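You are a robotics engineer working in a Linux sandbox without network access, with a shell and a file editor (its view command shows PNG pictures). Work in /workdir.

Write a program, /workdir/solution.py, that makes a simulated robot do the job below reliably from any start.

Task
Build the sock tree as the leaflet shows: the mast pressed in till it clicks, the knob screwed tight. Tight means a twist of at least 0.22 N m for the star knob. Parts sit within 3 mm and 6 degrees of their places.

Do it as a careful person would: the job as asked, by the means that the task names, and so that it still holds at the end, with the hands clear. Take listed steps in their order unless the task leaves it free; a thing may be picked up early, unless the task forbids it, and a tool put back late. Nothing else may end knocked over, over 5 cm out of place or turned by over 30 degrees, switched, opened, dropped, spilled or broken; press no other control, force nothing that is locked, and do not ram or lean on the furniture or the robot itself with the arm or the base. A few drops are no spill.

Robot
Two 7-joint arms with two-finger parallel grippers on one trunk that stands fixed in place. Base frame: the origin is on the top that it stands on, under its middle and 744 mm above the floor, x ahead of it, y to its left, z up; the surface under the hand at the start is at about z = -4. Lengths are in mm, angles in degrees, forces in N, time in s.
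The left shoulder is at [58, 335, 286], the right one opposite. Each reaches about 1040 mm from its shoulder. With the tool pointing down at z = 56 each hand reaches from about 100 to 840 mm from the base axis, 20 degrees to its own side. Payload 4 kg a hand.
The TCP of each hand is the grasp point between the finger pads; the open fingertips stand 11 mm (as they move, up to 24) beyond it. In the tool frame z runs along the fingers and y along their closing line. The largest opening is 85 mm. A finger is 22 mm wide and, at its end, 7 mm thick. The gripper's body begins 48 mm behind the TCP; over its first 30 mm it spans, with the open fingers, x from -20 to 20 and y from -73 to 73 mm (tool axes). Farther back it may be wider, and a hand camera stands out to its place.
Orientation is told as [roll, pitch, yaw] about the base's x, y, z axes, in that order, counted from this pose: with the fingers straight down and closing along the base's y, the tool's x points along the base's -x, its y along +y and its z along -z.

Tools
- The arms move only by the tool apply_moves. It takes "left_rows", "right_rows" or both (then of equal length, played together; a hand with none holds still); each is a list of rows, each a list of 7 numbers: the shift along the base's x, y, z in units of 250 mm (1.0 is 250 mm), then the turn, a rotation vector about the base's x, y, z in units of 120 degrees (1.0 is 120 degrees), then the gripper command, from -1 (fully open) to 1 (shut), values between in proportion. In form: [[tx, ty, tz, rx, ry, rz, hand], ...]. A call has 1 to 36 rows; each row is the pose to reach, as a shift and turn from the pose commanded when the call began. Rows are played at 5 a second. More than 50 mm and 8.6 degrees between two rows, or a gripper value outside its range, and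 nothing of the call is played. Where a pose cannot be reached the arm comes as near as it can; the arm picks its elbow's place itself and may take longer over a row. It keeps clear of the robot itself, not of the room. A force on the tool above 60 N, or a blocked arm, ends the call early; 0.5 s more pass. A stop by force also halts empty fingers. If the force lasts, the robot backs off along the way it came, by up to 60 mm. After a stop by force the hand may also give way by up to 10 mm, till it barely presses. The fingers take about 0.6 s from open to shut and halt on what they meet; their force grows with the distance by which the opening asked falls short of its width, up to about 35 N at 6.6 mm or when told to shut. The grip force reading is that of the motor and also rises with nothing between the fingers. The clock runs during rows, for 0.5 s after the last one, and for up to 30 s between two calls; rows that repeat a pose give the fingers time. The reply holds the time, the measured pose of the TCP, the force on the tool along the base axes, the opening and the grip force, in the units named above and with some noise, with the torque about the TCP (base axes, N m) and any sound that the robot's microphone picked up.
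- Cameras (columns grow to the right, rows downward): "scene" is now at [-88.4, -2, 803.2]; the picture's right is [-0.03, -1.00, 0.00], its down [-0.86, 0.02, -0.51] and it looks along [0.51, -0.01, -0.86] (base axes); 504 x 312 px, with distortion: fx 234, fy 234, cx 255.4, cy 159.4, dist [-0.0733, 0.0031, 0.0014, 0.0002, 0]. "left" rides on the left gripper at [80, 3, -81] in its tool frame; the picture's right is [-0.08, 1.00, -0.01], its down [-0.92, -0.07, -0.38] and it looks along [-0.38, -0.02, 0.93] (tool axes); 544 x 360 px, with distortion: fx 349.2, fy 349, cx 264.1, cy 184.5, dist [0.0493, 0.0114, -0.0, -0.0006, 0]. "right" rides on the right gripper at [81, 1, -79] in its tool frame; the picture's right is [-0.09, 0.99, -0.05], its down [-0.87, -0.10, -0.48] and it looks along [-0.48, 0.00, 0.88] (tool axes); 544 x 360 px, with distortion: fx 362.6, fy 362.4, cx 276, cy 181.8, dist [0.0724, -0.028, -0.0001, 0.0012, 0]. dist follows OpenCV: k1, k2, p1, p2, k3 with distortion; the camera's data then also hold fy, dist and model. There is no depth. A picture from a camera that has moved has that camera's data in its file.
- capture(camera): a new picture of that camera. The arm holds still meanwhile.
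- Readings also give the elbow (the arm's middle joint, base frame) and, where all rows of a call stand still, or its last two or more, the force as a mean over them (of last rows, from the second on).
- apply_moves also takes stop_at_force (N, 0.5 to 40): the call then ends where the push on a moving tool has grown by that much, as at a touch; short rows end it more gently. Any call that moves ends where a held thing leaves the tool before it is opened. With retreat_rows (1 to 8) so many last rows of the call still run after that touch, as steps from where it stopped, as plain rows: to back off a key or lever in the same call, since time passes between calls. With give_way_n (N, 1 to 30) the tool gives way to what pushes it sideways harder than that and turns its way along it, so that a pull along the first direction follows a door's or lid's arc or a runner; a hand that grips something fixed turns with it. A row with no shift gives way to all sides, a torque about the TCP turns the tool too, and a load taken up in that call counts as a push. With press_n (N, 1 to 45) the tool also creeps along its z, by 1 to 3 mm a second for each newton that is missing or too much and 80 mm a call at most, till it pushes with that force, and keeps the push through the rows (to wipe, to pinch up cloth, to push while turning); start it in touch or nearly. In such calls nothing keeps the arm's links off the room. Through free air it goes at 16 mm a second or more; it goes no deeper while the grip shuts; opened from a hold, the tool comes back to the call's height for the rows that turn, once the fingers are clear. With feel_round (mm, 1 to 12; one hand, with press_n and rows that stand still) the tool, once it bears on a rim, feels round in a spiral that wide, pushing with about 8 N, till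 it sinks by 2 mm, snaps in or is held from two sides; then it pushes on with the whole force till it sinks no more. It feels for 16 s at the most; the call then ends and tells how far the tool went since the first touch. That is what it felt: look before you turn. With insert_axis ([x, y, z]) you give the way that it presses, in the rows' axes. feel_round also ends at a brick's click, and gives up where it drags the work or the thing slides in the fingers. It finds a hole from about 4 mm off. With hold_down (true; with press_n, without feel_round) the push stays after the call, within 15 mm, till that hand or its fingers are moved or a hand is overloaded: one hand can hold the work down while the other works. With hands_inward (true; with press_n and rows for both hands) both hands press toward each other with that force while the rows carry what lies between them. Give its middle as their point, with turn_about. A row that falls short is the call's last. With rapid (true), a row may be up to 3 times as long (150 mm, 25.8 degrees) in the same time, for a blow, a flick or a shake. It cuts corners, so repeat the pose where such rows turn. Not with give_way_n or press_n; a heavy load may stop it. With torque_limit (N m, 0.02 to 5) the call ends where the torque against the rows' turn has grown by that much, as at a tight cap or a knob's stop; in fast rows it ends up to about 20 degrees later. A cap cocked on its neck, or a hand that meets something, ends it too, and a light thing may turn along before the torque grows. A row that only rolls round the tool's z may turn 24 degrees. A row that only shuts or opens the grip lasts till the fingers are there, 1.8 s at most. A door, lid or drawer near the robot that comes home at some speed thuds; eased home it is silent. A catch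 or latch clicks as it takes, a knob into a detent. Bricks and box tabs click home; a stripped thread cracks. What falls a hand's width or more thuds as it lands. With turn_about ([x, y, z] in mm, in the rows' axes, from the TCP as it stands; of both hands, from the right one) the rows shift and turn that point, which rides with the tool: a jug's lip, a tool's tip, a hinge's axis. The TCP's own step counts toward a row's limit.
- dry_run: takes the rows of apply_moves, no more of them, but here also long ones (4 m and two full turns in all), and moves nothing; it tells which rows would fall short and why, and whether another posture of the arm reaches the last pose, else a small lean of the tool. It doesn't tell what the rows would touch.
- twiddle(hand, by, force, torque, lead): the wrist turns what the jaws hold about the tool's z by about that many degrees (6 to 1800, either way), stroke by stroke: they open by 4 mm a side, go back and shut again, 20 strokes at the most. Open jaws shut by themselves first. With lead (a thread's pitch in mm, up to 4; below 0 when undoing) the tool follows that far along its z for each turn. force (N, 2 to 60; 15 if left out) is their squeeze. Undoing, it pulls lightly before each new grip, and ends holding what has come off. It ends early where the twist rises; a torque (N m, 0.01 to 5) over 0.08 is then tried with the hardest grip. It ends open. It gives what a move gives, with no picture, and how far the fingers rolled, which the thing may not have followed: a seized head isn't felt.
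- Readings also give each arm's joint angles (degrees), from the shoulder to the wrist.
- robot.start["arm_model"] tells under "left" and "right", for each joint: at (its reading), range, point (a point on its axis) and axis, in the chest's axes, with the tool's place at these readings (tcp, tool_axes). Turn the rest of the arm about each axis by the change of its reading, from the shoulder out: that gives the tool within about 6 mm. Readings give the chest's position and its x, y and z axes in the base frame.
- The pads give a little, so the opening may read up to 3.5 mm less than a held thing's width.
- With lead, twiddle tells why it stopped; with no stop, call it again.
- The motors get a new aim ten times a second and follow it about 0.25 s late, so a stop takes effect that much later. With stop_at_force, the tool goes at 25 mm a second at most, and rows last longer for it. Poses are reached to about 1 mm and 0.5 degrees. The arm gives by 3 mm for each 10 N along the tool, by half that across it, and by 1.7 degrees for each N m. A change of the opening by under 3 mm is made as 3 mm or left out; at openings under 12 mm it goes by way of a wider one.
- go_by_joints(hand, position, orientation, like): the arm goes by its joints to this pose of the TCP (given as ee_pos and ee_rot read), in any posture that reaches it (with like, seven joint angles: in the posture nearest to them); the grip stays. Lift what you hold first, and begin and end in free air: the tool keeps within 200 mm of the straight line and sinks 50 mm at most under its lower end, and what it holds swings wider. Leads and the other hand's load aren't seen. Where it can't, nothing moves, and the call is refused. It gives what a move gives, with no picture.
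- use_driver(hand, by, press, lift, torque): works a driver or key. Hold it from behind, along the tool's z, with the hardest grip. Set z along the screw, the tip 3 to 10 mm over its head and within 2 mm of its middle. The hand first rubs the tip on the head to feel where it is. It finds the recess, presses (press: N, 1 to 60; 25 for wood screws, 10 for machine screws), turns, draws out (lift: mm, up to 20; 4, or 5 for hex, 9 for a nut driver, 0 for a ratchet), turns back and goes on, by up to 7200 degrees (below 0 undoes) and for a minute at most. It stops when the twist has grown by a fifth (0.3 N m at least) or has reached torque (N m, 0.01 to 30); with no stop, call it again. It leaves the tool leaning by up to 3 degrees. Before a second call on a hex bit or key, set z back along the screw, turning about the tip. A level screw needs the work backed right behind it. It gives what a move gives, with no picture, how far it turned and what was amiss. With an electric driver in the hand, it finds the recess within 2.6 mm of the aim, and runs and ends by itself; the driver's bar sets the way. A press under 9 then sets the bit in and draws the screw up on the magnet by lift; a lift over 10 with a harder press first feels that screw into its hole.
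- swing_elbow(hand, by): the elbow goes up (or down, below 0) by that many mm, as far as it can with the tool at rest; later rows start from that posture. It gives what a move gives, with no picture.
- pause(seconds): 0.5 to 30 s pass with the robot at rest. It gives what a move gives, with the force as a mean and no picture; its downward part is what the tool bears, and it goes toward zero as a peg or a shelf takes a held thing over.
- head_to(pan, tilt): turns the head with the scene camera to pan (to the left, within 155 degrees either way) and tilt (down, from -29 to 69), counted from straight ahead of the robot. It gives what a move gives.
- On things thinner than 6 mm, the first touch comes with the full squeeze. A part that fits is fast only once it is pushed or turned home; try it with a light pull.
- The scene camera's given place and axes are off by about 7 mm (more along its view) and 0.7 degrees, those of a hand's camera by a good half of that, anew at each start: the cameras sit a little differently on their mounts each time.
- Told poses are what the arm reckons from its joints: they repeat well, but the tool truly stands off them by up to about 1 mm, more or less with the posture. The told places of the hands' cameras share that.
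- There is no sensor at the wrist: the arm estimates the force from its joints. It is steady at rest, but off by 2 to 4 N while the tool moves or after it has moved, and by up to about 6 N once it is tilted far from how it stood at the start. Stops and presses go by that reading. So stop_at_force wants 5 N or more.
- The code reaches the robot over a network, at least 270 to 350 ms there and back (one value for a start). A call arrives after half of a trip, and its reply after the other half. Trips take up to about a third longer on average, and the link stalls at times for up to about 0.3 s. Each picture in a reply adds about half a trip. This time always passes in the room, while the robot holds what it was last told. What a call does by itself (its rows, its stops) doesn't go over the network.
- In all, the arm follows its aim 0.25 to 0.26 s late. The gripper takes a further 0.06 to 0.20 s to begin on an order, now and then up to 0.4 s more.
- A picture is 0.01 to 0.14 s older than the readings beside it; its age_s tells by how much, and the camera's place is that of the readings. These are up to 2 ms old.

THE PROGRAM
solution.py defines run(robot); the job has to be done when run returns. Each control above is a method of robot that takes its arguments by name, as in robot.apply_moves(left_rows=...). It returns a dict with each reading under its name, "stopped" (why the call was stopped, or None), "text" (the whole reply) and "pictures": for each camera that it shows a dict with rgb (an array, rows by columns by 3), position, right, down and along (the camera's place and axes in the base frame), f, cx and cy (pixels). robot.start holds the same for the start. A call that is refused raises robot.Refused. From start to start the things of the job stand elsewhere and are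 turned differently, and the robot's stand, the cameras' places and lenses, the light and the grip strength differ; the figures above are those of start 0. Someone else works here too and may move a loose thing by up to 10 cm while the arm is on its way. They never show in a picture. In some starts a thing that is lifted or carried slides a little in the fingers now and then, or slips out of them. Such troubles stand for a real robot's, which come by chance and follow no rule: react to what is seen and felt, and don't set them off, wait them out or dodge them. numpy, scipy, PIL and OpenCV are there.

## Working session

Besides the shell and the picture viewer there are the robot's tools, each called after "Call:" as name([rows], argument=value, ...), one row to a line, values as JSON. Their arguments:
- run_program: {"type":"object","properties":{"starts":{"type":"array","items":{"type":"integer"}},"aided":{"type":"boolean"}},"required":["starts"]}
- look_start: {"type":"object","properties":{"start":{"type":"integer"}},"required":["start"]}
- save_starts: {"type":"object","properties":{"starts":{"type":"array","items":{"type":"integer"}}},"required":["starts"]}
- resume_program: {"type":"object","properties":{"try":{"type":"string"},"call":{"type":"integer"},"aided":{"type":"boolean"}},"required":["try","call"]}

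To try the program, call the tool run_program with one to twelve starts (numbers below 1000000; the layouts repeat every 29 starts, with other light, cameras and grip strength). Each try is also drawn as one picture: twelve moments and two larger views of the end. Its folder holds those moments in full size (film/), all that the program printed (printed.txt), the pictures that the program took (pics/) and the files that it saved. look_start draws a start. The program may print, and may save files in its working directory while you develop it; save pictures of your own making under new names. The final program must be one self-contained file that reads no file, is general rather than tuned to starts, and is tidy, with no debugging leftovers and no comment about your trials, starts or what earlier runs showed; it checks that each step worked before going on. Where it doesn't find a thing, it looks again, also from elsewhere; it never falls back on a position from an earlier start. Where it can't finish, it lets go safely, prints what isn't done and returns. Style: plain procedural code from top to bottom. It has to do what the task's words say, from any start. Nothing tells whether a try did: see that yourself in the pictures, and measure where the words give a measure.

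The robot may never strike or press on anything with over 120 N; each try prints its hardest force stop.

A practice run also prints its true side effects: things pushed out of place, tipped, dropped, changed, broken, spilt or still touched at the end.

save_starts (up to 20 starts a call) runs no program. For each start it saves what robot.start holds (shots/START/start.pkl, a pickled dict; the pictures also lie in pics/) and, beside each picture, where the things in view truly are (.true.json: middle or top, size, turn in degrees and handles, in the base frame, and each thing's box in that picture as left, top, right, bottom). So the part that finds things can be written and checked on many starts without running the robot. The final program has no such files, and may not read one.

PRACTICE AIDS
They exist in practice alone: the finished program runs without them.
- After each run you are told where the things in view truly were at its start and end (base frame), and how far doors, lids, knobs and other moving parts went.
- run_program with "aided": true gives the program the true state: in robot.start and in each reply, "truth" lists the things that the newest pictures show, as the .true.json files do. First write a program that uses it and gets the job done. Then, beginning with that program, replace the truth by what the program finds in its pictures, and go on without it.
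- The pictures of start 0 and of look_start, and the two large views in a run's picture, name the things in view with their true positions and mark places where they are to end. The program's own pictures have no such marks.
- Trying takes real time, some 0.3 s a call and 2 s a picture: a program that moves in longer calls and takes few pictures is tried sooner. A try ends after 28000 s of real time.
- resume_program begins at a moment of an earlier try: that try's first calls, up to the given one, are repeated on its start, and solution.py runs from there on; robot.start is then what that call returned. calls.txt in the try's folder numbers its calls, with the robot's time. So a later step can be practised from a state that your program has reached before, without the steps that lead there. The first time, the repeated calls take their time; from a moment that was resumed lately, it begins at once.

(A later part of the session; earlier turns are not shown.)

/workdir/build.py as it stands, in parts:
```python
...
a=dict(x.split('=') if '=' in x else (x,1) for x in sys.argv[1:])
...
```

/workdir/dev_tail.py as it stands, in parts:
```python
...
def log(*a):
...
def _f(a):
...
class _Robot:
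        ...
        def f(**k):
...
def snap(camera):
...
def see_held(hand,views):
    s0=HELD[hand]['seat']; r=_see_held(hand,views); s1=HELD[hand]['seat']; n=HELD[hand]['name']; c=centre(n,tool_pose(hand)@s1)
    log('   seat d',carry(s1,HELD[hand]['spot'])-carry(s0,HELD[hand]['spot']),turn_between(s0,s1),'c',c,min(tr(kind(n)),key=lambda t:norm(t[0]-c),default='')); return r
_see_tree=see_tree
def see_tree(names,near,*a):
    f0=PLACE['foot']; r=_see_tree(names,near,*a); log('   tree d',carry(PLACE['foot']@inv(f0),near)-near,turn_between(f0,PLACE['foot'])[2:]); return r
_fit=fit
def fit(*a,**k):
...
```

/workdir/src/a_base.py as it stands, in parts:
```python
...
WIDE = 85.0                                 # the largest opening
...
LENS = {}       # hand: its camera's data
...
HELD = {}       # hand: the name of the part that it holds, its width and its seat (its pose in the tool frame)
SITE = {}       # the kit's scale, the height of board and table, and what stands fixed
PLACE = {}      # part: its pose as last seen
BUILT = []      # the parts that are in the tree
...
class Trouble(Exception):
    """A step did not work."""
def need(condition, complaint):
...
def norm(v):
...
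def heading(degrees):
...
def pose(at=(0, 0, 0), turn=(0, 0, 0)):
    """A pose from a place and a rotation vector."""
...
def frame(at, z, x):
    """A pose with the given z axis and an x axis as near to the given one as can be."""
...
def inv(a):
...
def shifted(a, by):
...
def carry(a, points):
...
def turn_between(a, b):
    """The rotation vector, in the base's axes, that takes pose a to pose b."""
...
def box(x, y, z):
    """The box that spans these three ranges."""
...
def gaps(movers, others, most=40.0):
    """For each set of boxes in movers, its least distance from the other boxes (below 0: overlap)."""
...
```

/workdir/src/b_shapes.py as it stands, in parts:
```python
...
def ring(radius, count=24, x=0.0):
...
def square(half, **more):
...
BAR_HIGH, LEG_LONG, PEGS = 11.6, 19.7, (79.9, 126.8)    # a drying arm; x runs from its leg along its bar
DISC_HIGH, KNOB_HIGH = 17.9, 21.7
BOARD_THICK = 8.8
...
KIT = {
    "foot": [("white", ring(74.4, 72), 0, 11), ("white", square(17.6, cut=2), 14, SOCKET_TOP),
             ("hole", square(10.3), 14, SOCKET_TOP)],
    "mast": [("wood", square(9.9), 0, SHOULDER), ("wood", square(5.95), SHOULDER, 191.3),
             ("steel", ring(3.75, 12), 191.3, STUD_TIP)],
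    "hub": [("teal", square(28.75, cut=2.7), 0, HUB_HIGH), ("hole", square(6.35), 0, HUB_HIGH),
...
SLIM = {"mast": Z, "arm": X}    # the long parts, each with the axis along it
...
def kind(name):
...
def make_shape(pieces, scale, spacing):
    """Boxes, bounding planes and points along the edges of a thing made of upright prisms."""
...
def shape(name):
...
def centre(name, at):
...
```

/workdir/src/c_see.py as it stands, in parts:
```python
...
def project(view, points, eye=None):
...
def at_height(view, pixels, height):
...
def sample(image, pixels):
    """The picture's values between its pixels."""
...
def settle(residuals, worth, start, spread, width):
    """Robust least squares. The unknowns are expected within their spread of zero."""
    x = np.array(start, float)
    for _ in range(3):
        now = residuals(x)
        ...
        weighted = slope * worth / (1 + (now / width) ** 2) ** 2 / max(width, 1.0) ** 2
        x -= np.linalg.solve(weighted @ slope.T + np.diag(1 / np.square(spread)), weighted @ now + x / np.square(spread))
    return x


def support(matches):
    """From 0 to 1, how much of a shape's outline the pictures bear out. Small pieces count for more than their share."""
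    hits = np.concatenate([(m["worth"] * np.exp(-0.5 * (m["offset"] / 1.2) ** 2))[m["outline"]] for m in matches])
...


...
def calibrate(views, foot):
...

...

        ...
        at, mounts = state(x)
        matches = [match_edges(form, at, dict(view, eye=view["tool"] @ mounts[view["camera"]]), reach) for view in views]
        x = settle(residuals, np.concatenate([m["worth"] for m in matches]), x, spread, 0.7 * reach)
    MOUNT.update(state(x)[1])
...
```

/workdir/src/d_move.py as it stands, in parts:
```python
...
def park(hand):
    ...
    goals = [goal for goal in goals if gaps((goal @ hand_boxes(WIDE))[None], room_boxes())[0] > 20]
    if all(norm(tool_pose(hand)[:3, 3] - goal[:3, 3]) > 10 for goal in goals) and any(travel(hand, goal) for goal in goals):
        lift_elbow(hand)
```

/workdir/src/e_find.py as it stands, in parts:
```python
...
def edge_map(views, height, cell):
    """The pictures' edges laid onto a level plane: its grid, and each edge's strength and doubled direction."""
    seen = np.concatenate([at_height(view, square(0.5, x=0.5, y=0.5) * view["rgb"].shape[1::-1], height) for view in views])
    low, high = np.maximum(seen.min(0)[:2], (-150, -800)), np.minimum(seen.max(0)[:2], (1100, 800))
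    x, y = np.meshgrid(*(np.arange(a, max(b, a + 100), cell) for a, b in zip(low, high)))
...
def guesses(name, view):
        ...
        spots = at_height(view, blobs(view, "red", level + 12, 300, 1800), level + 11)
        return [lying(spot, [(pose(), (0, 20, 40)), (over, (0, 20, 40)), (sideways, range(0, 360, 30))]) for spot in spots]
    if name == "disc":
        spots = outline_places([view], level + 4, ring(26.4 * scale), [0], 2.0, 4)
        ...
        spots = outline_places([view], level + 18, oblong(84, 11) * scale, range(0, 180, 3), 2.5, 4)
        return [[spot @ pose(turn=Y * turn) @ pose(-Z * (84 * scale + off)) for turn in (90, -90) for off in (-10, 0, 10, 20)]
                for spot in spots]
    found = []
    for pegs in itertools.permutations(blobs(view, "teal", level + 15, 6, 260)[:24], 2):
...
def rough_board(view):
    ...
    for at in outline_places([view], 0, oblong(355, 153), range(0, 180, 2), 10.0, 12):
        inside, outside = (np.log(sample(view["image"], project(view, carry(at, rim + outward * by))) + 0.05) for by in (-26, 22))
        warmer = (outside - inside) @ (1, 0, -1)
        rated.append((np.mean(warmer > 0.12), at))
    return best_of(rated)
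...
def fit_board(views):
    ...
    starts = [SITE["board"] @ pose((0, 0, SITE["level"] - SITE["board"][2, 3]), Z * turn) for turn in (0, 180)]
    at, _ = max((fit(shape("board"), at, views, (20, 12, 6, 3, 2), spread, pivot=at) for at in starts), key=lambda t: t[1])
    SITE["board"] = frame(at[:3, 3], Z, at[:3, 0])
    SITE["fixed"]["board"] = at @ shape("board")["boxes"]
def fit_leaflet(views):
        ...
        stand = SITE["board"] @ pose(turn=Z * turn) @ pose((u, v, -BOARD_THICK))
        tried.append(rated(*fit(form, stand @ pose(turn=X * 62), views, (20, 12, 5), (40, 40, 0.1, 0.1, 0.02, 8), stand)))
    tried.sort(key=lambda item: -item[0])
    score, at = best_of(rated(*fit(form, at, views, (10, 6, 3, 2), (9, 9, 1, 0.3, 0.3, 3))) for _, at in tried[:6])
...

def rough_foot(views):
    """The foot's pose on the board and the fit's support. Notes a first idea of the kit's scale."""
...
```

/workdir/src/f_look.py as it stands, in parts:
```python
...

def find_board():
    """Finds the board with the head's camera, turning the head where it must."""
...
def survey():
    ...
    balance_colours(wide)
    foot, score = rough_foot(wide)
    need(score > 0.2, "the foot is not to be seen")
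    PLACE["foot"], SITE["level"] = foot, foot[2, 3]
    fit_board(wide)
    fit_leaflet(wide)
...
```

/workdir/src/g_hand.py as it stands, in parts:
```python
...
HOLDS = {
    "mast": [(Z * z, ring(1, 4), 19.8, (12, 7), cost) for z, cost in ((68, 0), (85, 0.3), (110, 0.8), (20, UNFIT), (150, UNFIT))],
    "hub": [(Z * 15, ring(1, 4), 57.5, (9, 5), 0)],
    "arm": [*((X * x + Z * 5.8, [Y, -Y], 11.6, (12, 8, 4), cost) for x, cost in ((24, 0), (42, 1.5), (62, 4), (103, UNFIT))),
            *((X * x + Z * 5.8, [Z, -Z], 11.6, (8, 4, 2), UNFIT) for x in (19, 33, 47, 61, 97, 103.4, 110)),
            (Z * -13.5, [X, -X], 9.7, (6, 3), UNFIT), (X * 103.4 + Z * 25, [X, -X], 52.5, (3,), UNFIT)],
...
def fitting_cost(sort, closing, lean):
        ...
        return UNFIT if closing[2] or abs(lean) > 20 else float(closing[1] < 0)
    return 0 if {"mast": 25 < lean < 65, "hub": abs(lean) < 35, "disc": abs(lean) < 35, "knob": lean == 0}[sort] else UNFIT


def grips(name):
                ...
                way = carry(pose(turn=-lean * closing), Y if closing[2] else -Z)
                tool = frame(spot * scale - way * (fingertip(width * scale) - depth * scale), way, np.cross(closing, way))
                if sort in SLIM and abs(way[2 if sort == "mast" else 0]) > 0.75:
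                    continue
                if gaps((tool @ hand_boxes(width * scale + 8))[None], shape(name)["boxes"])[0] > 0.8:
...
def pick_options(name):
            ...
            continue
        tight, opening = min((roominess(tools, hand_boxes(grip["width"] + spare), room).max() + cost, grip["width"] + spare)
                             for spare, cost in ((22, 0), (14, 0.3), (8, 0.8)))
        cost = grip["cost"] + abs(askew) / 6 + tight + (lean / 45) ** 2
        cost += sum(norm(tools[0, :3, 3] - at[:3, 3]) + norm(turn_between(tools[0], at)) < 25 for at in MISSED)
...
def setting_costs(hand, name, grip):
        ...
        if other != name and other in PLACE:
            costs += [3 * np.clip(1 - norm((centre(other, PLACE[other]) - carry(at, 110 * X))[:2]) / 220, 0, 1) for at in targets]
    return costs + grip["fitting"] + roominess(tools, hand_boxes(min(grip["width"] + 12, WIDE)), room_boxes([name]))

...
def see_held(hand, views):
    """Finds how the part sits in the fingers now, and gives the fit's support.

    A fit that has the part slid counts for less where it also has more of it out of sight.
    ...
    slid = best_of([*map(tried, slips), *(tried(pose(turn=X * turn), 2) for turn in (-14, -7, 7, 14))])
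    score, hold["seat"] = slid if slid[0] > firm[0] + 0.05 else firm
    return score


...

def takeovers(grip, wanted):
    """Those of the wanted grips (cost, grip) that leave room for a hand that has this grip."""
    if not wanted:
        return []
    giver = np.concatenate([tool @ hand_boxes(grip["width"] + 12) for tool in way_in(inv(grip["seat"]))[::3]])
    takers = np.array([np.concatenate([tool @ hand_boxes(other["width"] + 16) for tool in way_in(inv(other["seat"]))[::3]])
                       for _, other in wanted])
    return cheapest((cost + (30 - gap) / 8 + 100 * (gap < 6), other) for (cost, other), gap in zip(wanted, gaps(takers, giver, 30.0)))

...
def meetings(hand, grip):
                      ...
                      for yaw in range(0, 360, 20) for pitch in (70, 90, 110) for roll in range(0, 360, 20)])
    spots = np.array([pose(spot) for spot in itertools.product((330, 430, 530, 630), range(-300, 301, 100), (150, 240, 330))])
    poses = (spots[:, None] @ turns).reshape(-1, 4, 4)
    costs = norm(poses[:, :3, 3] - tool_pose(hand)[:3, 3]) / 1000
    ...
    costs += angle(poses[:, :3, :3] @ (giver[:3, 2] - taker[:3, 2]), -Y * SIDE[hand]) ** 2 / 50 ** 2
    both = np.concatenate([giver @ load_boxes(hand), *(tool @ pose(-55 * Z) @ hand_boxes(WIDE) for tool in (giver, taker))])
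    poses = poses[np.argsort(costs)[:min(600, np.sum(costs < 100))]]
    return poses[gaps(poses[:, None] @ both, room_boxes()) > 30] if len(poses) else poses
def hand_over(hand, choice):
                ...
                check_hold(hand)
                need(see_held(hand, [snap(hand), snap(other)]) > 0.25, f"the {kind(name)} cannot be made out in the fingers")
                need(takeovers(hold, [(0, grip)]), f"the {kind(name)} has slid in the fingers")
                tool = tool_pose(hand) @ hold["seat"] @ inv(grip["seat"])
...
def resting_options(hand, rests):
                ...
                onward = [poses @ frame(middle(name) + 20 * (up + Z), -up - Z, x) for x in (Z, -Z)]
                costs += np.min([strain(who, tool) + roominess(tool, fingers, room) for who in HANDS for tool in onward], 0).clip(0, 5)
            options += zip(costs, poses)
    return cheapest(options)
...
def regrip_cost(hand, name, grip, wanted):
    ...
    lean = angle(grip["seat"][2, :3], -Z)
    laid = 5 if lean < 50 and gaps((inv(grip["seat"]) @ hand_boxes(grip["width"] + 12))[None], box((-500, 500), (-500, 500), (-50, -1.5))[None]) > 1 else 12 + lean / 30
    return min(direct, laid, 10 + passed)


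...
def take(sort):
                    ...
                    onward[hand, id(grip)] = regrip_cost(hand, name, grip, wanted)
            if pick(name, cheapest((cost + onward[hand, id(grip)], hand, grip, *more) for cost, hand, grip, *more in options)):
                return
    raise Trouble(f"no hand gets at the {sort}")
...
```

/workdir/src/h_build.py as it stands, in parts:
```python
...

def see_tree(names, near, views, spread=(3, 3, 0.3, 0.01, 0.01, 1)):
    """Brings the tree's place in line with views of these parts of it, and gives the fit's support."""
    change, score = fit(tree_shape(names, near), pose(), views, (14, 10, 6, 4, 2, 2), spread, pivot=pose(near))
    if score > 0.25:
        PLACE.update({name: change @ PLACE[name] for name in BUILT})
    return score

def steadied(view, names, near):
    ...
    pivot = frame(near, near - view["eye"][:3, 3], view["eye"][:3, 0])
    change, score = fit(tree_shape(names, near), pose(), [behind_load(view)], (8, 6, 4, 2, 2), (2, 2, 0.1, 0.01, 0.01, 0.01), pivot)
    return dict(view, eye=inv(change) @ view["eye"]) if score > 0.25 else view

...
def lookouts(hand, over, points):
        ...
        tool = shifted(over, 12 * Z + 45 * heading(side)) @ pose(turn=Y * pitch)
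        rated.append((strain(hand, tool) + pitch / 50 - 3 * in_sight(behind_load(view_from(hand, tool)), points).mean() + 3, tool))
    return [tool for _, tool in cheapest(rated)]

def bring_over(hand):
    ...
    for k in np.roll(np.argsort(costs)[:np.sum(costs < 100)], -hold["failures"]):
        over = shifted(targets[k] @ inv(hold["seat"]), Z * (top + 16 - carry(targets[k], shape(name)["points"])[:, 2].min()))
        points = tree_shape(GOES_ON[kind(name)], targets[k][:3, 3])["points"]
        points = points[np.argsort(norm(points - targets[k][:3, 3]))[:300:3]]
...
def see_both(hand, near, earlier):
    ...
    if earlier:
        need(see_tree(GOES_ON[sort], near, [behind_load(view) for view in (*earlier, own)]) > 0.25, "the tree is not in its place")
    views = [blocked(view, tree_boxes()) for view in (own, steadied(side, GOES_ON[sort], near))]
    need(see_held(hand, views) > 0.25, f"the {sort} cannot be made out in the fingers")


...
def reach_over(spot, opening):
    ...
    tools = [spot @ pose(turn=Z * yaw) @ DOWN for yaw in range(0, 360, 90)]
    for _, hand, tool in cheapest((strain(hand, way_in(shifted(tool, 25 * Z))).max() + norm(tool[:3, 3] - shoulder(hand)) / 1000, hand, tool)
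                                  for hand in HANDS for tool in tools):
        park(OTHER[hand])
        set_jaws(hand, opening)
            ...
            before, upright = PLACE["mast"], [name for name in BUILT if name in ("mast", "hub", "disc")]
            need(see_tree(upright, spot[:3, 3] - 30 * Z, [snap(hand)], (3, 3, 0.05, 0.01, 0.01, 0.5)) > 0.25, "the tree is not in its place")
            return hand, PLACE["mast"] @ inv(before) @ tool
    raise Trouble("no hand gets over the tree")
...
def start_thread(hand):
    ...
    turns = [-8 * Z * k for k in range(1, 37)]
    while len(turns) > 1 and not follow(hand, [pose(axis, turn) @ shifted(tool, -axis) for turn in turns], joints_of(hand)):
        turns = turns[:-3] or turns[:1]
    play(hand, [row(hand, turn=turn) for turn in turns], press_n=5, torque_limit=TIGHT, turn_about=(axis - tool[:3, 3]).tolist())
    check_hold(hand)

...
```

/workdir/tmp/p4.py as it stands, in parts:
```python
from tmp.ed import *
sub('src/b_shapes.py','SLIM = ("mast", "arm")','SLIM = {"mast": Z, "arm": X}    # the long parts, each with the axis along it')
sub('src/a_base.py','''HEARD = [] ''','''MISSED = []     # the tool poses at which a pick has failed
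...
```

```bash
cd /workdir && cp -r src tmp/src_before_tidy && cat > tmp/t.py <<'E'
from tmp.ed import *
B,C,D,E_,G,H=['src/'+n+'.py' for n in('b_shapes','c_see','d_move','e_find','g_hand','h_build')]
sub(B,'DISC_HIGH, KNOB_HIGH = 17.9, 21.7','DISC_HIGH = 17.9')
sub(C,'''        x -= np.linalg.solve(weighted @ slope.T + np.diag(1 / np.square(spread)), weighted @ now + x / np.square(spread))
''','''        x -= np.linalg.solve(weighted @ slope.T + np.diag(pull), weighted @ now + pull * x)
''')
sub(C,'''    x = np.array(start, float)
''','''    x, pull = np.array(start, float), 1 / np.square(spread)
''')
sub(C,"Small pieces count for more than their share.","Small pieces get extra weight.")
sub(C,'''        matches = [match_edges(form, at, dict(view, eye=view["tool"] @ mounts[view["camera"]]), reach) for view in views]
''','''        matches = [match_edges(form, at, dict(v, eye=v["tool"] @ mounts[v["camera"]]), reach) for v in views]
''')
sub(D,'''    if all(norm(tool_pose(hand)[:3, 3] - goal[:3, 3]) > 10 for goal in goals) and any(travel(hand, goal) for goal in goals):
''','''    parked = any(norm(tool_pose(hand)[:3, 3] - goal[:3, 3]) < 10 for goal in goals)
    if not parked and any(travel(hand, goal) for goal in goals):
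''')
sub(E_,'''    seen = np.concatenate([at_height(view, square(0.5, x=0.5, y=0.5) * view["rgb"].shape[1::-1], height) for view in views])
''','''    corners = square(0.5, x=0.5, y=0.5)
    seen = np.concatenate([at_height(view, corners * view["rgb"].shape[1::-1], height) for view in views])
''')
sub(E_,'''        return [lying(spot, [(pose(), (0, 20, 40)), (over, (0, 20, 40)), (sideways, range(0, 360, 30))]) for spot in spots]
''','''        turns = [(pose(), (0, 20, 40)), (over, (0, 20, 40)), (sideways, range(0, 360, 30))]
        return [lying(spot, turns) for spot in spots]
''')
sub(E_,'''        return [[spot @ pose(turn=Y * turn) @ pose(-Z * (84 * scale + off)) for turn in (90, -90) for off in (-10, 0, 10, 20)]
                for spot in spots]
''','''        return [[spot @ pose(turn=Y * turn) @ pose(-Z * (84 * scale + off))
                 for turn in (90, -90) for off in (-10, 0, 10, 20)] for spot in spots]
''')
sub(E_,'''        inside, outside = (np.log(sample(view["image"], project(view, carry(at, rim + outward * by))) + 0.05) for by in (-26, 22))
        warmer = (outside - inside) @ (1, 0, -1)
''','''        inside, outside = (sample(view["image"], project(view, carry(at, rim + outward * by))) for by in (-26, 22))
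        warmer = np.log((outside + 0.05) / (inside + 0.05)) @ (1, 0, -1)
''')
sub(E_,'''    at, _ = max((fit(shape("board"), at, views, (20, 12, 6, 3, 2), spread, pivot=at) for at in starts), key=lambda t: t[1])
''','''    fits = [fit(shape("board"), at, views, (20, 12, 6, 3, 2), spread, pivot=at) for at in starts]
    _, at = best_of((score, at) for at, score in fits)
''')
sub(E_,'''        tried.append(rated(*fit(form, stand @ pose(turn=X * 62), views, (20, 12, 5), (40, 40, 0.1, 0.1, 0.02, 8), stand)))
''','''        leaning = stand @ pose(turn=X * 62)
        tried.append(rated(*fit(form, leaning, views, (20, 12, 5), (40, 40, 0.1, 0.1, 0.02, 8), stand)))
''')
sub(G,'''(12, 7), cost) for z, cost in''','''(12, 7), cost)
             for z, cost in''')
sub(G,'''(12, 8, 4), cost) for x, cost in''','''(12, 8, 4), cost)
              for x, cost in''')
sub(G,'''    return 0 if {"mast": 25 < lean < 65, "hub": abs(lean) < 35, "disc": abs(lean) < 35, "knob": lean == 0}[sort] else UNFIT
''','''    least, most = {"mast": (30, 60), "hub": (-30, 30), "disc": (-30, 30), "knob": (0, 0)}[sort]
    return 0 if least <= lean <= most else UNFIT
''')
sub(G,'''                tool = frame(spot * scale - way * (fingertip(width * scale) - depth * scale), way, np.cross(closing, way))
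                if sort in SLIM and abs(way[2 if sort == "mast" else 0]) > 0.75:
''','''                tool = frame((spot + way * depth) * scale - way * fingertip(width * scale), way, np.cross(closing, way))
                if sort in SLIM and abs(way @ SLIM[sort]) > 0.75:
''')
sub(G,'''        tight, opening = min((roominess(tools, hand_boxes(grip["width"] + spare), room).max() + cost, grip["width"] + spare)
                             for spare, cost in ((22, 0), (14, 0.3), (8, 0.8)))
''','''        tight, opening = min((roominess(tools, hand_boxes(opening), room).max() + cost, opening)
                             for opening, cost in zip(grip["width"] + np.array([22, 14, 8]), (0, 0.3, 0.8)))
''')
sub(G,'''            costs += [3 * np.clip(1 - norm((centre(other, PLACE[other]) - carry(at, 110 * X))[:2]) / 220, 0, 1) for at in targets]
''','''            apart = centre(other, PLACE[other]) - [carry(at, 110 * X) for at in targets]
            costs += 3 * np.clip(1 - norm(apart[:, :2]) / 220, 0, 1)
''')
fn(G,'takeovers','''def takeovers(grip, wanted):
    """Those of the wanted grips (cost, grip) that leave room for a hand that has this grip."""
    def swept(grip, spare):
        return np.concatenate([tool @ hand_boxes(grip["width"] + spare) for tool in way_in(inv(grip["seat"]))[::3]])

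    room = gaps(np.array([swept(other, 16) for _, other in wanted]), swept(grip, 12), 30.0) if wanted else []
    return cheapest((cost + (30 - gap) / 8 + 100 * (gap < 6), other) for (cost, other), gap in zip(wanted, room))
''')
sub(G,'''    spots = np.array([pose(spot) for spot in itertools.product((330, 430, 530, 630), range(-300, 301, 100), (150, 240, 330))])
''','''    spots = np.array([*map(pose, itertools.product((330, 430, 530, 630), range(-300, 301, 100), (150, 240, 330)))])
''')
sub(G,'''    both = np.concatenate([giver @ load_boxes(hand), *(tool @ pose(-55 * Z) @ hand_boxes(WIDE) for tool in (giver, taker))])
''','''    drawn_back = pose(-55 * Z) @ hand_boxes(WIDE)
    both = np.concatenate([giver @ load_boxes(hand), giver @ drawn_back, taker @ drawn_back])
''')
sub(G,'''                need(see_held(hand, [snap(hand), snap(other)]) > 0.25, f"the {kind(name)} cannot be made out in the fingers")
''','''                see_held(hand, [snap(hand), snap(other)])
''')
sub(G,'''    """Finds how the part sits in the fingers now, and gives the fit's support.
''','''    """Finds how the part sits in the fingers now.
''')
sub(G,'''    score, hold["seat"] = slid if slid[0] > firm[0] + 0.05 else firm
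    return score
''','''    score, seat = slid if slid[0] > firm[0] + 0.05 else firm
    need(score > 0.25, f"the {kind(hold['name'])} cannot be made out in the fingers")
    hold["seat"] = seat
''')
sub(G,'''                costs += np.min([strain(who, tool) + roominess(tool, fingers, room) for who in HANDS for tool in onward], 0).clip(0, 5)
''','''                efforts = [strain(who, tool) + roominess(tool, fingers, room) for who in HANDS for tool in onward]
                costs += np.min(efforts, 0).clip(0, 5)
''')
sub(G,'''    laid = 5 if lean < 50 and gaps((inv(grip["seat"]) @ hand_boxes(grip["width"] + 12))[None], box((-500, 500), (-500, 500), (-50, -1.5))[None]) > 1 else 12 + lean / 30
    return min(direct, laid, 10 + passed)
''','''    fingers, ground = inv(grip["seat"]) @ hand_boxes(grip["width"] + 12), box((-500, 500), (-500, 500), (-50, -1.5))
    can_stand = lean < 50 and gaps(fingers[None], ground[None])[0] > 1
    return min(direct, 5 if can_stand else 12 + lean / 30, 10 + passed)
''')
sub(G,'''            if pick(name, cheapest((cost + onward[hand, id(grip)], hand, grip, *more) for cost, hand, grip, *more in options)):
''','''            options = [(cost + onward[hand, id(grip)], hand, grip, *more) for cost, hand, grip, *more in options]
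            if pick(name, cheapest(options)):
''')
fn(H,'see_tree','''def see_tree(names, near, views, spread=(3, 3, 0.3, 0.01, 0.01, 1)):
    """Brings the tree's place in line with views of these parts of it."""
    change, score = fit(tree_shape(names, near), pose(), views, (14, 10, 6, 4, 2, 2), spread, pivot=pose(near))
    need(score > 0.25, "the tree is not in its place")
    PLACE.update({name: change @ PLACE[name] for name in BUILT})
''')
sub(H,'''    change, score = fit(tree_shape(names, near), pose(), [behind_load(view)], (8, 6, 4, 2, 2), (2, 2, 0.1, 0.01, 0.01, 0.01), pivot)
''','''    spread = (2, 2, 0.1, 0.01, 0.01, 0.01)
    change, score = fit(tree_shape(names, near), pose(), [behind_load(view)], (8, 6, 4, 2, 2), spread, pivot)
''')
sub(H,'''        rated.append((strain(hand, tool) + pitch / 50 - 3 * in_sight(behind_load(view_from(hand, tool)), points).mean() + 3, tool))
''','''        hidden = 1 - in_sight(behind_load(view_from(hand, tool)), points).mean()
        rated.append((strain(hand, tool) + pitch / 50 + 3 * hidden, tool))
''')
sub(H,'''        over = shifted(targets[k] @ inv(hold["seat"]), Z * (top + 16 - carry(targets[k], shape(name)["points"])[:, 2].min()))
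''','''        bottom = carry(targets[k], shape(name)["points"])[:, 2].min()
        over = shifted(targets[k] @ inv(hold["seat"]), Z * (top + 16 - bottom))
''')
sub(H,'''        need(see_tree(GOES_ON[sort], near, [behind_load(view) for view in (*earlier, own)]) > 0.25, "the tree is not in its place")
    views = [blocked(view, tree_boxes()) for view in (own, steadied(side, GOES_ON[sort], near))]
    need(see_held(hand, views) > 0.25, f"the {sort} cannot be made out in the fingers")
''','''        see_tree(GOES_ON[sort], near, [behind_load(view) for view in (*earlier, own)])
    see_held(hand, [blocked(view, tree_boxes()) for view in (own, steadied(side, GOES_ON[sort], near))])
''')
sub(H,'''    for _, hand, tool in cheapest((strain(hand, way_in(shifted(tool, 25 * Z))).max() + norm(tool[:3, 3] - shoulder(hand)) / 1000, hand, tool)
                                  for hand in HANDS for tool in tools):
''','''    options = [(strain(hand, way_in(shifted(at, 25 * Z))).max() + norm(at[:3, 3] - shoulder(hand)) / 1000, hand, at)
               for hand in HANDS for at in tools]
    for _, hand, tool in cheapest(options):
''')
sub(H,'''            need(see_tree(upright, spot[:3, 3] - 30 * Z, [snap(hand)], (3, 3, 0.05, 0.01, 0.01, 0.5)) > 0.25, "the tree is not in its place")
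''','''            see_tree(upright, spot[:3, 3] - 30 * Z, [snap(hand)], (3, 3, 0.05, 0.01, 0.01, 0.5))
''')
sub(H,'''    while len(turns) > 1 and not follow(hand, [pose(axis, turn) @ shifted(tool, -axis) for turn in turns], joints_of(hand)):
''','''    path = [pose(axis, turn) @ shifted(tool, -axis) for turn in turns]
    while len(turns) > 1 and not follow(hand, path[:len(turns)], joints_of(hand)):
''')
sub(H,'''    play(hand, [row(hand, turn=turn) for turn in turns], press_n=5, torque_limit=TIGHT, turn_about=(axis - tool[:3, 3]).tolist())
''','''    rows = [row(hand, turn=turn) for turn in turns]
    play(hand, rows, press_n=5, torque_limit=TIGHT, turn_about=(axis - tool[:3, 3]).tolist())
''')
E
./py tmp/t.py && ./build.py final && awk 'length>120{print FILENAME":"FNR":"$0}' src/*.py; grep -h "the tree is not in its place\|cannot be made out in the fingers" runs/0{19,20,21}*/log.txt | head; grep -h "see_tree(" runs/0{19,20,21}*/log.txt | sed 's/.*-> //' | sort -n | head -5 | tr '\n' ' '; grep -h "see_held(" runs/0{19,20,21}*/log.txt | sed 's/.*-> //' | sort -n | head -8 | tr '\n' ' '
```

```text
1923 lines
[344 t816]   TROUBLE the knob cannot be made out in the fingers
[353 t834]   TROUBLE the knob cannot be made out in the fingers
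[362 t851]   TROUBLE the knob cannot be made out in the fingers
[76 t219]   TROUBLE the mast cannot be made out in the fingers
[85 t237]   TROUBLE the mast cannot be made out in the fingers
[94 t253]   TROUBLE the mast cannot be made out in the fingers
[103 t271]   TROUBLE the mast cannot be made out in the fingers
[112 t289]   TROUBLE the mast cannot be made out in the fingers
[121 t307]   TROUBLE the mast cannot be made out in the fingers
0.36  0.37  0.40  0.41  0.42  0.09  0.12  0.12  0.13  0.13  0.18  0.20  0.20  
```

```bash
cd /workdir && cat > tmp/t.py <<'E'
from tmp.ed import *
B,C,D,E_,F,G,H=['src/'+n+'.py' for n in('b_shapes','c_see','d_move','e_find','f_look','g_hand','h_build')]
fn(E_,'rough_foot','''def rough_foot(views, scales):
    """The foot on the board, for a kit of one of these scales: (support, pose, scale)."""
    tried = [(0, None, None)]
    for scale in scales:
        form = make_shape(KIT["foot"], scale, 3.0)
        spots = outline_places(views, SITE["level"] + 10, ring(74.4 * scale), [0], 3.0, 30)
        for spot in [spot for spot in spots if on_board(spot[None, :3, 3], 20)][:3]:
            for yaw in (0, 22, 45, 67):
                at, score = fit(form, spot @ pose(-10 * Z, Z * yaw), views, (8, 5, 3), (8, 8, 8, 0.01, 0.01, 15))
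                tried.append((score, at, scale))
    return best_of(tried)
''')
sub(F,'''    foot, score = rough_foot(wide)
    need(score > 0.2, "the foot is not to be seen")
    PLACE["foot"], SITE["level"] = foot, foot[2, 3]
''','''    score, foot, scale = rough_foot(wide, (0.92, 0.97, 1.02, 1.07))
    need(score > 0.2, "the foot is not to be seen")
    PLACE["foot"], SITE["level"], SITE["scale"] = foot, foot[2, 3], scale
''')
sub(F,'''def find_board():''','''def move_tree(change):
    PLACE.update({name: change @ PLACE[name] for name in BUILT})


def search_tree():
    """Looks for the tree, by its foot, all round its last place."""
    views = look_twice([hand for hand in HANDS if hand not in HELD], patch(PLACE["foot"][:3, 3], 100), 500)
    score, foot, _ = rough_foot(views, [SITE["scale"]] if views else [])
    if score > 0.3:
        quarters = [shifted(foot, Z * (SITE["level"] - foot[2, 3])) @ pose(turn=Z * yaw) for yaw in range(0, 360, 90)]
        move_tree(min(quarters, key=lambda at: norm(turn_between(at, PLACE["foot"]))) @ inv(PLACE["foot"]))


def find_board():''')
sub(H,'''    need(score > 0.25, "the tree is not in its place")
    PLACE.update({name: change @ PLACE[name] for name in BUILT})
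''','''    if score < 0.25:
        search_tree()
        raise Trouble("the tree was not in its place")
    move_tree(change)
''')
E
./py tmp/t.py; tail -c 300 src/e_find.py | cat -A | tail -4; cat > tmp/e_shift.py <<'E'

_bring=bring_over
_S={'done':set()}
def bring_over(hand):
    rng=np.random.default_rng(int(abs(LENS['left']['f'])*1000)+len(BUILT))
    if len(BUILT) in (1,2,5) and len(BUILT) not in _S['done']:
        _S['done'].add(len(BUILT)); f=PLACE['foot']
        log('TESTSHIFT true',_f(f))
        move_tree(f@pose(heading(rng.uniform(0,360))*rng.uniform(20,90),Z*rng.uniform(-20,20))@inv(f)); log('TESTSHIFT',_f(PLACE['foot']))
    return _bring(hand)
import builtins as _b
def print(*a,**k):
    if 'file' in k or not str(a[0]).startswith('Trying'): _b.print(*a,**k)
E
sed -i "s/log('   seat d',/log('   seat',_f(_N['score']),'d',/; s/log('   tree d',/log('   tree',_f(_N['score']),'d',/" dev_tail.py; ./build.py exp=tmp/e_shift.py
```

```text
                tried.append((score, at, scale))$
    return best_of(tried)$
$
$
2054 lines
```

Call:
run_program(starts=[65,44,33,30,32,34], aided=true)

```text
start 65: the program ran to its end; ended at 1583 s after 545 calls; force stops 0; side effects: none; picture: runs/022_start65/film.png
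truly, at the start (base frame, mm): square hub middle [765.0, -190.0, 12.0], turned 7.0 degrees; drying arm middle [174.0, -180.0, 6.0], turned 7.0 degrees; drying arm middle [267.0, -331.0, 6.0], turned 95.0 degrees; drying arm middle [357.0, -253.0, 6.0], turned 170.0 degrees; drying arm middle [329.0, -343.0, 3.0], turned 89.0 degrees; clamp disc middle [777.0, 8.0, 9.0], turned -142.0 degrees; wooden mast middle [659.0, -110.0, 18.0], turned 97.0 degrees; star knob middle [678.0, 57.0, 8.0], turned -165.0 degrees; orange t-shirt middle [339.0, 621.0, 23.0], its own corners (two of the hem, then the upper outer ends) [[329.0, 638.0, 12.0], [326.0, 617.0, -8.0], [402.0, 610.0, -8.0], [239.0, 584.0, -2.0]], the middle of its top edge [343.0, 559.0, -8.0], 19% lying open; sock tree leaflet middle [528.0, 163.0, 124.0], turned 4.0 degrees
truly, at the end (base frame, mm): square hub middle [500.0, -120.0, 207.0], turned 8.0 degrees; drying arm middle [587.0, -109.0, 222.0], turned 7.0 degrees; drying arm middle [413.0, -132.0, 222.0], turned -173.0 degrees; drying arm middle [489.0, -33.0, 222.0], turned 97.0 degrees; drying arm middle [511.0, -208.0, 222.0], turned -83.0 degrees; clamp disc middle [499.0, -121.0, 242.0], turned -134.0 degrees; wooden mast middle [500.0, -120.0, 138.0], turned 7.0 degrees; star knob middle [500.0, -120.0, 263.0], turned -173.0 degrees; orange t-shirt middle [339.0, 621.0, 23.0], its own corners (two of the hem, then the upper outer ends) [[329.0, 638.0, 12.0], [326.0, 617.0, -8.0], [402.0, 610.0, -8.0], [239.0, 584.0, -2.0]], the middle of its top edge [343.0, 559.0, -8.0], 19% lying open; sock tree leaflet middle [528.0, 163.0, 124.0], turned 4.0 degrees
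The sock tree is built.
calls 545 views 187 cpu 297 t 1582.6

start 44: the program ran to its end; ended at 491 s after 182 calls; force stops 0; side effects: none; picture: runs/022_start44/film.png
truly, at the start (base frame, mm): square hub middle [548.0, 362.0, 17.0], turned -175.0 degrees; drying arm middle [622.0, -313.0, 28.0], turned 169.0 degrees; drying arm middle [518.0, -274.0, 29.0], turned 0.0 degrees; drying arm middle [529.0, -190.0, 29.0], turned 172.0 degrees; drying arm middle [516.0, -104.0, 12.0], turned 158.0 degrees; clamp disc middle [437.0, 311.0, 14.0], turned -53.0 degrees; wooden mast middle [484.0, 189.0, 21.0], turned 6.0 degrees; star knob middle [363.0, 331.0, 16.0], turned 38.0 degrees; sock tree foot middle [464.0, 21.0, 27.0], turned 96.0 degrees; sock tree board middle [493.0, 24.0, 12.0], turned 96.0 degrees; sock tree leaflet middle [182.0, 36.0, 130.0], turned 95.0 degrees
truly, at the end (base frame, mm): square hub middle [465.0, 21.0, 191.0], turned 94.0 degrees; drying arm middle [622.0, -313.0, 28.0], turned 169.0 degrees; drying arm middle [518.0, -274.0, 29.0], turned 0.0 degrees; drying arm middle [529.0, -190.0, 29.0], turned 172.0 degrees; drying arm middle [518.0, -151.0, 32.0], turned 45.0 degrees; clamp disc middle [437.0, 311.0, 14.0], turned -53.0 degrees; wooden mast middle [464.0, 21.0, 129.0], turned 96.0 degrees; star knob middle [363.0, 331.0, 16.0], turned 38.0 degrees; new plum jam jar middle [318.0, -673.0, 156.0], turned -159.0 degrees; jar sealer head middle [599.0, -756.0, 279.0], slid to 0.2 (shut 0.0, open 35.0); jar sealer pump middle [491.0, -795.0, 249.0], slid to -0.0 (shut 0.0, open 39.0); jar sealer middle [556.0, -769.0, 224.0], turned -174.0 degrees; canning lid middle [230.0, -739.0, 212.0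], turned 179.0 degrees; new apple sauce jar middle [230.0, -739.0, 156.0], turned 179.0 degrees; empty can middle [148.0, -698.0, 156.0], turned -164.0 degrees
truly, parts that move: jar sealer head slides from 0 (shut) to 35 (open) mm: 0.2 at the start, 0.2 to 0.2 on the way, 0.2 at the end; jar sealer pump slides from 0 (shut) to 39 (open) mm: -0 at the start, -0 to -0 on the way, -0 at the end
Stopped: the arm cannot be brought over the tree. Not done: fit arm 1, fit arm 2, fit arm 3, fit arm 4, fit disc, fit knob, screw the knob tight.
calls 182 views 65 cpu 266 t 490.8

start 33: the program ran to its end; ended at 1183 s after 440 calls; force stops 0; side effects: none; picture: runs/022_start33/film.png
truly, at the start (base frame, mm): square hub middle [346.0, 267.0, 19.0], turned -30.0 degrees; drying arm middle [745.0, -307.0, 10.0], turned 80.0 degrees; drying arm middle [668.0, -329.0, 17.0], turned -74.0 degrees; drying arm middle [598.0, -19.0, 13.0], turned 153.0 degrees; drying arm middle [750.0, -81.0, 4.0], turned -161.0 degrees; clamp disc middle [243.0, 136.0, 16.0], turned -42.0 degrees; wooden mast middle [359.0, 107.0, 25.0], turned -146.0 degrees; star knob middle [153.0, 184.0, 18.0], turned 173.0 degrees; sock tree leaflet middle [239.0, -204.0, 131.0], turned 129.0 degrees; sock tree foot middle [441.0, -41.0, 31.0], turned 129.0 degrees; sock tree board middle [465.0, -22.0, 13.0], turned 129.0 degrees
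truly, at the end (base frame, mm): square hub middle [441.0, -40.0, 219.0], turned -141.0 degrees; drying arm middle [511.0, 16.0, 235.0], turned 39.0 degrees; drying arm middle [385.0, 29.0, 235.0], turned 129.0 degrees; drying arm middle [372.0, -97.0, 235.0], turned -141.0 degrees; drying arm middle [498.0, -110.0, 235.0], turned -51.0 degrees; clamp disc middle [442.0, -40.0, 254.0], turned -33.0 degrees; wooden mast middle [441.0, -41.0, 148.0], turned 39.0 degrees; star knob middle [441.0, -41.0, 276.0], turned 121.0 degrees; canning lid middle [645.0, -770.0, 212.0], turned -151.0 degrees; new apple sauce jar middle [645.0, -770.0, 156.0], turned -151.0 degrees; empty can middle [572.0, -816.0, 162.0], turned -131.0 degrees; new plum jam jar middle [753.0, -700.0, 156.0], turned -139.0 degrees; empty can middle [514.0, -863.0, 162.0], turned -171.0 degrees; sock tree leaflet middle [239.0, -204.0, 131.0], turned 129.0 degrees
truly, parts that move: jar sealer head slides from 0 (shut) to 34 (open) mm: 0.2 at the start, 0.2 to 0.2 on the way, 0.2 at the end; jar sealer pump slides from 0 (shut) to 38 (open) mm: -0 at the start, -0 to -0 on the way, -0 at the end
The sock tree is built.
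calls 440 views 167 cpu 219 t 1182.4

start 30: the program ran to its end; ended at 1177 s after 412 calls; force stops 0; side effects: none; picture: runs/022_start30/film.png
truly, at the start (base frame, mm): square hub middle [394.0, 295.0, 14.0], turned -139.0 degrees; drying arm middle [404.0, -355.0, 25.0], turned -161.0 degrees; drying arm middle [438.0, -238.0, 8.0], turned -89.0 degrees; drying arm middle [534.0, -424.0, 1.0], turned -179.0 degrees; drying arm middle [524.0, -302.0, 8.0], turned 71.0 degrees; clamp disc middle [351.0, 193.0, 11.0], turned -70.0 degrees; wooden mast middle [455.0, 129.0, 19.0], turned 173.0 degrees; star knob middle [305.0, 313.0, 5.0], turned 68.0 degrees; sock tree foot middle [411.0, -34.0, 24.0], turned 84.0 degrees; sock tree board middle [440.0, -37.0, 8.0], turned 84.0 degrees; sock tree leaflet middle [166.0, 23.0, 126.0], turned 83.0 degrees
truly, at the end (base frame, mm): square hub middle [411.0, -34.0, 191.0], turned -7.0 degrees; drying arm middle [421.0, 46.0, 204.0], turned 83.0 degrees; drying arm middle [491.0, -43.0, 204.0], turned -7.0 degrees; drying arm middle [402.0, -113.0, 204.0], turned -97.0 degrees; drying arm middle [332.0, -24.0, 204.0], turned 173.0 degrees; clamp disc middle [412.0, -33.0, 222.0], turned -78.0 degrees; wooden mast middle [411.0, -34.0, 128.0], turned -96.0 degrees; star knob middle [411.0, -34.0, 241.0], turned 91.0 degrees; jar sealer pump middle [254.0, -810.0, 258.0], slid to -0.0 (shut 0.0, open 42.0); jar sealer middle [330.0, -803.0, 231.0], turned 170.0 degrees
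truly, parts that move: jar sealer head slides from 0 (shut) to 38 (open) mm: 0.3 at the start, 0.3 to 0.3 on the way, 0.3 at the end; jar sealer pump slides from 0 (shut) to 42 (open) mm: -0 at the start, -0 to -0 on the way, -0 at the end
The sock tree is built.
calls 412 views 152 cpu 224 t 1176.8

start 32: the program ran to its end; ended at 1305 s after 487 calls; force stops 0; side effects: none; picture: runs/022_start32/film.png
truly, at the start (base frame, mm): square hub middle [373.0, 193.0, 12.0], turned -103.0 degrees; drying arm middle [434.0, -435.0, 6.0], turned -155.0 degrees; drying arm middle [528.0, -394.0, 6.0], turned 106.0 degrees; drying arm middle [426.0, -260.0, 13.0], turned 87.0 degrees; drying arm middle [524.0, -267.0, 6.0], turned 136.0 degrees; clamp disc middle [458.0, 178.0, 9.0], turned -37.0 degrees; wooden mast middle [477.0, 82.0, 17.0], turned 73.0 degrees; star knob middle [610.0, 185.0, 11.0], turned -171.0 degrees; sock tree foot middle [418.0, -84.0, 22.0], turned 78.0 degrees; sock tree board middle [445.0, -90.0, 6.0], turned 78.0 degrees; sock tree leaflet middle [166.0, -26.0, 124.0], turned 81.0 degrees
truly, at the end (base frame, mm): square hub middle [419.0, -84.0, 195.0], turned 168.0 degrees; drying arm middle [499.0, -102.0, 210.0], turned -12.0 degrees; drying arm middle [338.0, -66.0, 210.0], turned 168.0 degrees; drying arm middle [436.0, -3.0, 210.0], turned 78.0 degrees; drying arm middle [401.0, -165.0, 210.0], turned -102.0 degrees; clamp disc middle [418.0, -84.0, 228.0], turned -117.0 degrees; wooden mast middle [419.0, -84.0, 130.0], turned -102.0 degrees; star knob middle [419.0, -84.0, 248.0], turned 63.0 degrees
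truly, parts that move: jar sealer head slides from 0 (shut) to 34 (open) mm: 0.2 at the start, 0.2 to 0.2 on the way, 0.2 at the end
The sock tree is built.
calls 487 views 179 cpu 252 t 1305.2

start 34: the program ran to its end; ended at 833 s after 339 calls; force stops 0; side effects: none; picture: runs/022_start34/film.png
truly, at the start (base frame, mm): square hub middle [314.0, 222.0, 14.0], turned 171.0 degrees; drying arm middle [606.0, 9.0, 9.0], turned 106.0 degrees; drying arm middle [447.0, -265.0, 26.0], turned 128.0 degrees; drying arm middle [494.0, -178.0, 26.0], turned -17.0 degrees; drying arm middle [644.0, -60.0, 3.0], turned 98.0 degrees; clamp disc middle [402.0, 291.0, 11.0], turned -122.0 degrees; wooden mast middle [460.0, 171.0, 19.0], turned 4.0 degrees; star knob middle [538.0, 324.0, 13.0], turned 12.0 degrees; sock tree foot middle [448.0, -8.0, 24.0], turned 93.0 degrees; sock tree board middle [476.0, -7.0, 9.0], turned 93.0 degrees; sock tree leaflet middle [184.0, 6.0, 127.0], turned 94.0 degrees
truly, at the end (base frame, mm): square hub middle [448.0, -9.0, 190.0], turned -87.0 degrees; drying arm middle [443.0, 70.0, 201.0], turned 93.0 degrees; drying arm middle [451.0, -87.0, 201.0], turned -87.0 degrees; drying arm middle [369.0, -12.0, 199.0], turned -177.0 degrees; drying arm middle [439.0, -92.0, 9.0], turned -11.0 degrees; clamp disc middle [402.0, 292.0, 11.0], turned -122.0 degrees; wooden mast middle [448.0, -8.0, 127.0], turned -86.0 degrees; star knob middle [538.0, 324.0, 13.0], turned 12.0 degrees; canning lid middle [287.0, -714.0, 208.0], turned 173.0 degrees; jar sealer head middle [549.0, -790.0, 268.0], slid to 0.2 (shut 0.0, open 33.0); new plum jam jar middle [287.0, -714.0, 152.0], turned 173.0 degrees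; jar sealer pump middle [444.0, -824.0, 239.0], slid to -0.0 (shut 0.0, open 37.0); jar sealer middle [508.0, -801.0, 215.0], turned -177.0 degrees; canning lid middle [187.0, -720.0, 208.0], turned 173.0 degrees; new apple sauce jar middle [187.0, -720.0, 152.0], turned 173.0 degrees
truly, parts that move: jar sealer head slides from 0 (shut) to 33 (open) mm: 0.2 at the start, 0.2 to 0.2 on the way, 0.2 at the end; jar sealer pump slides from 0 (shut) to 37 (open) mm: -0 at the start, -0 to -0 on the way, -0 at the end
Stopped: no hand gets at the arm. Not done: fit arm 4, fit disc, fit knob, screw the knob tight.
calls 339 views 130 cpu 194 t 832.7
```

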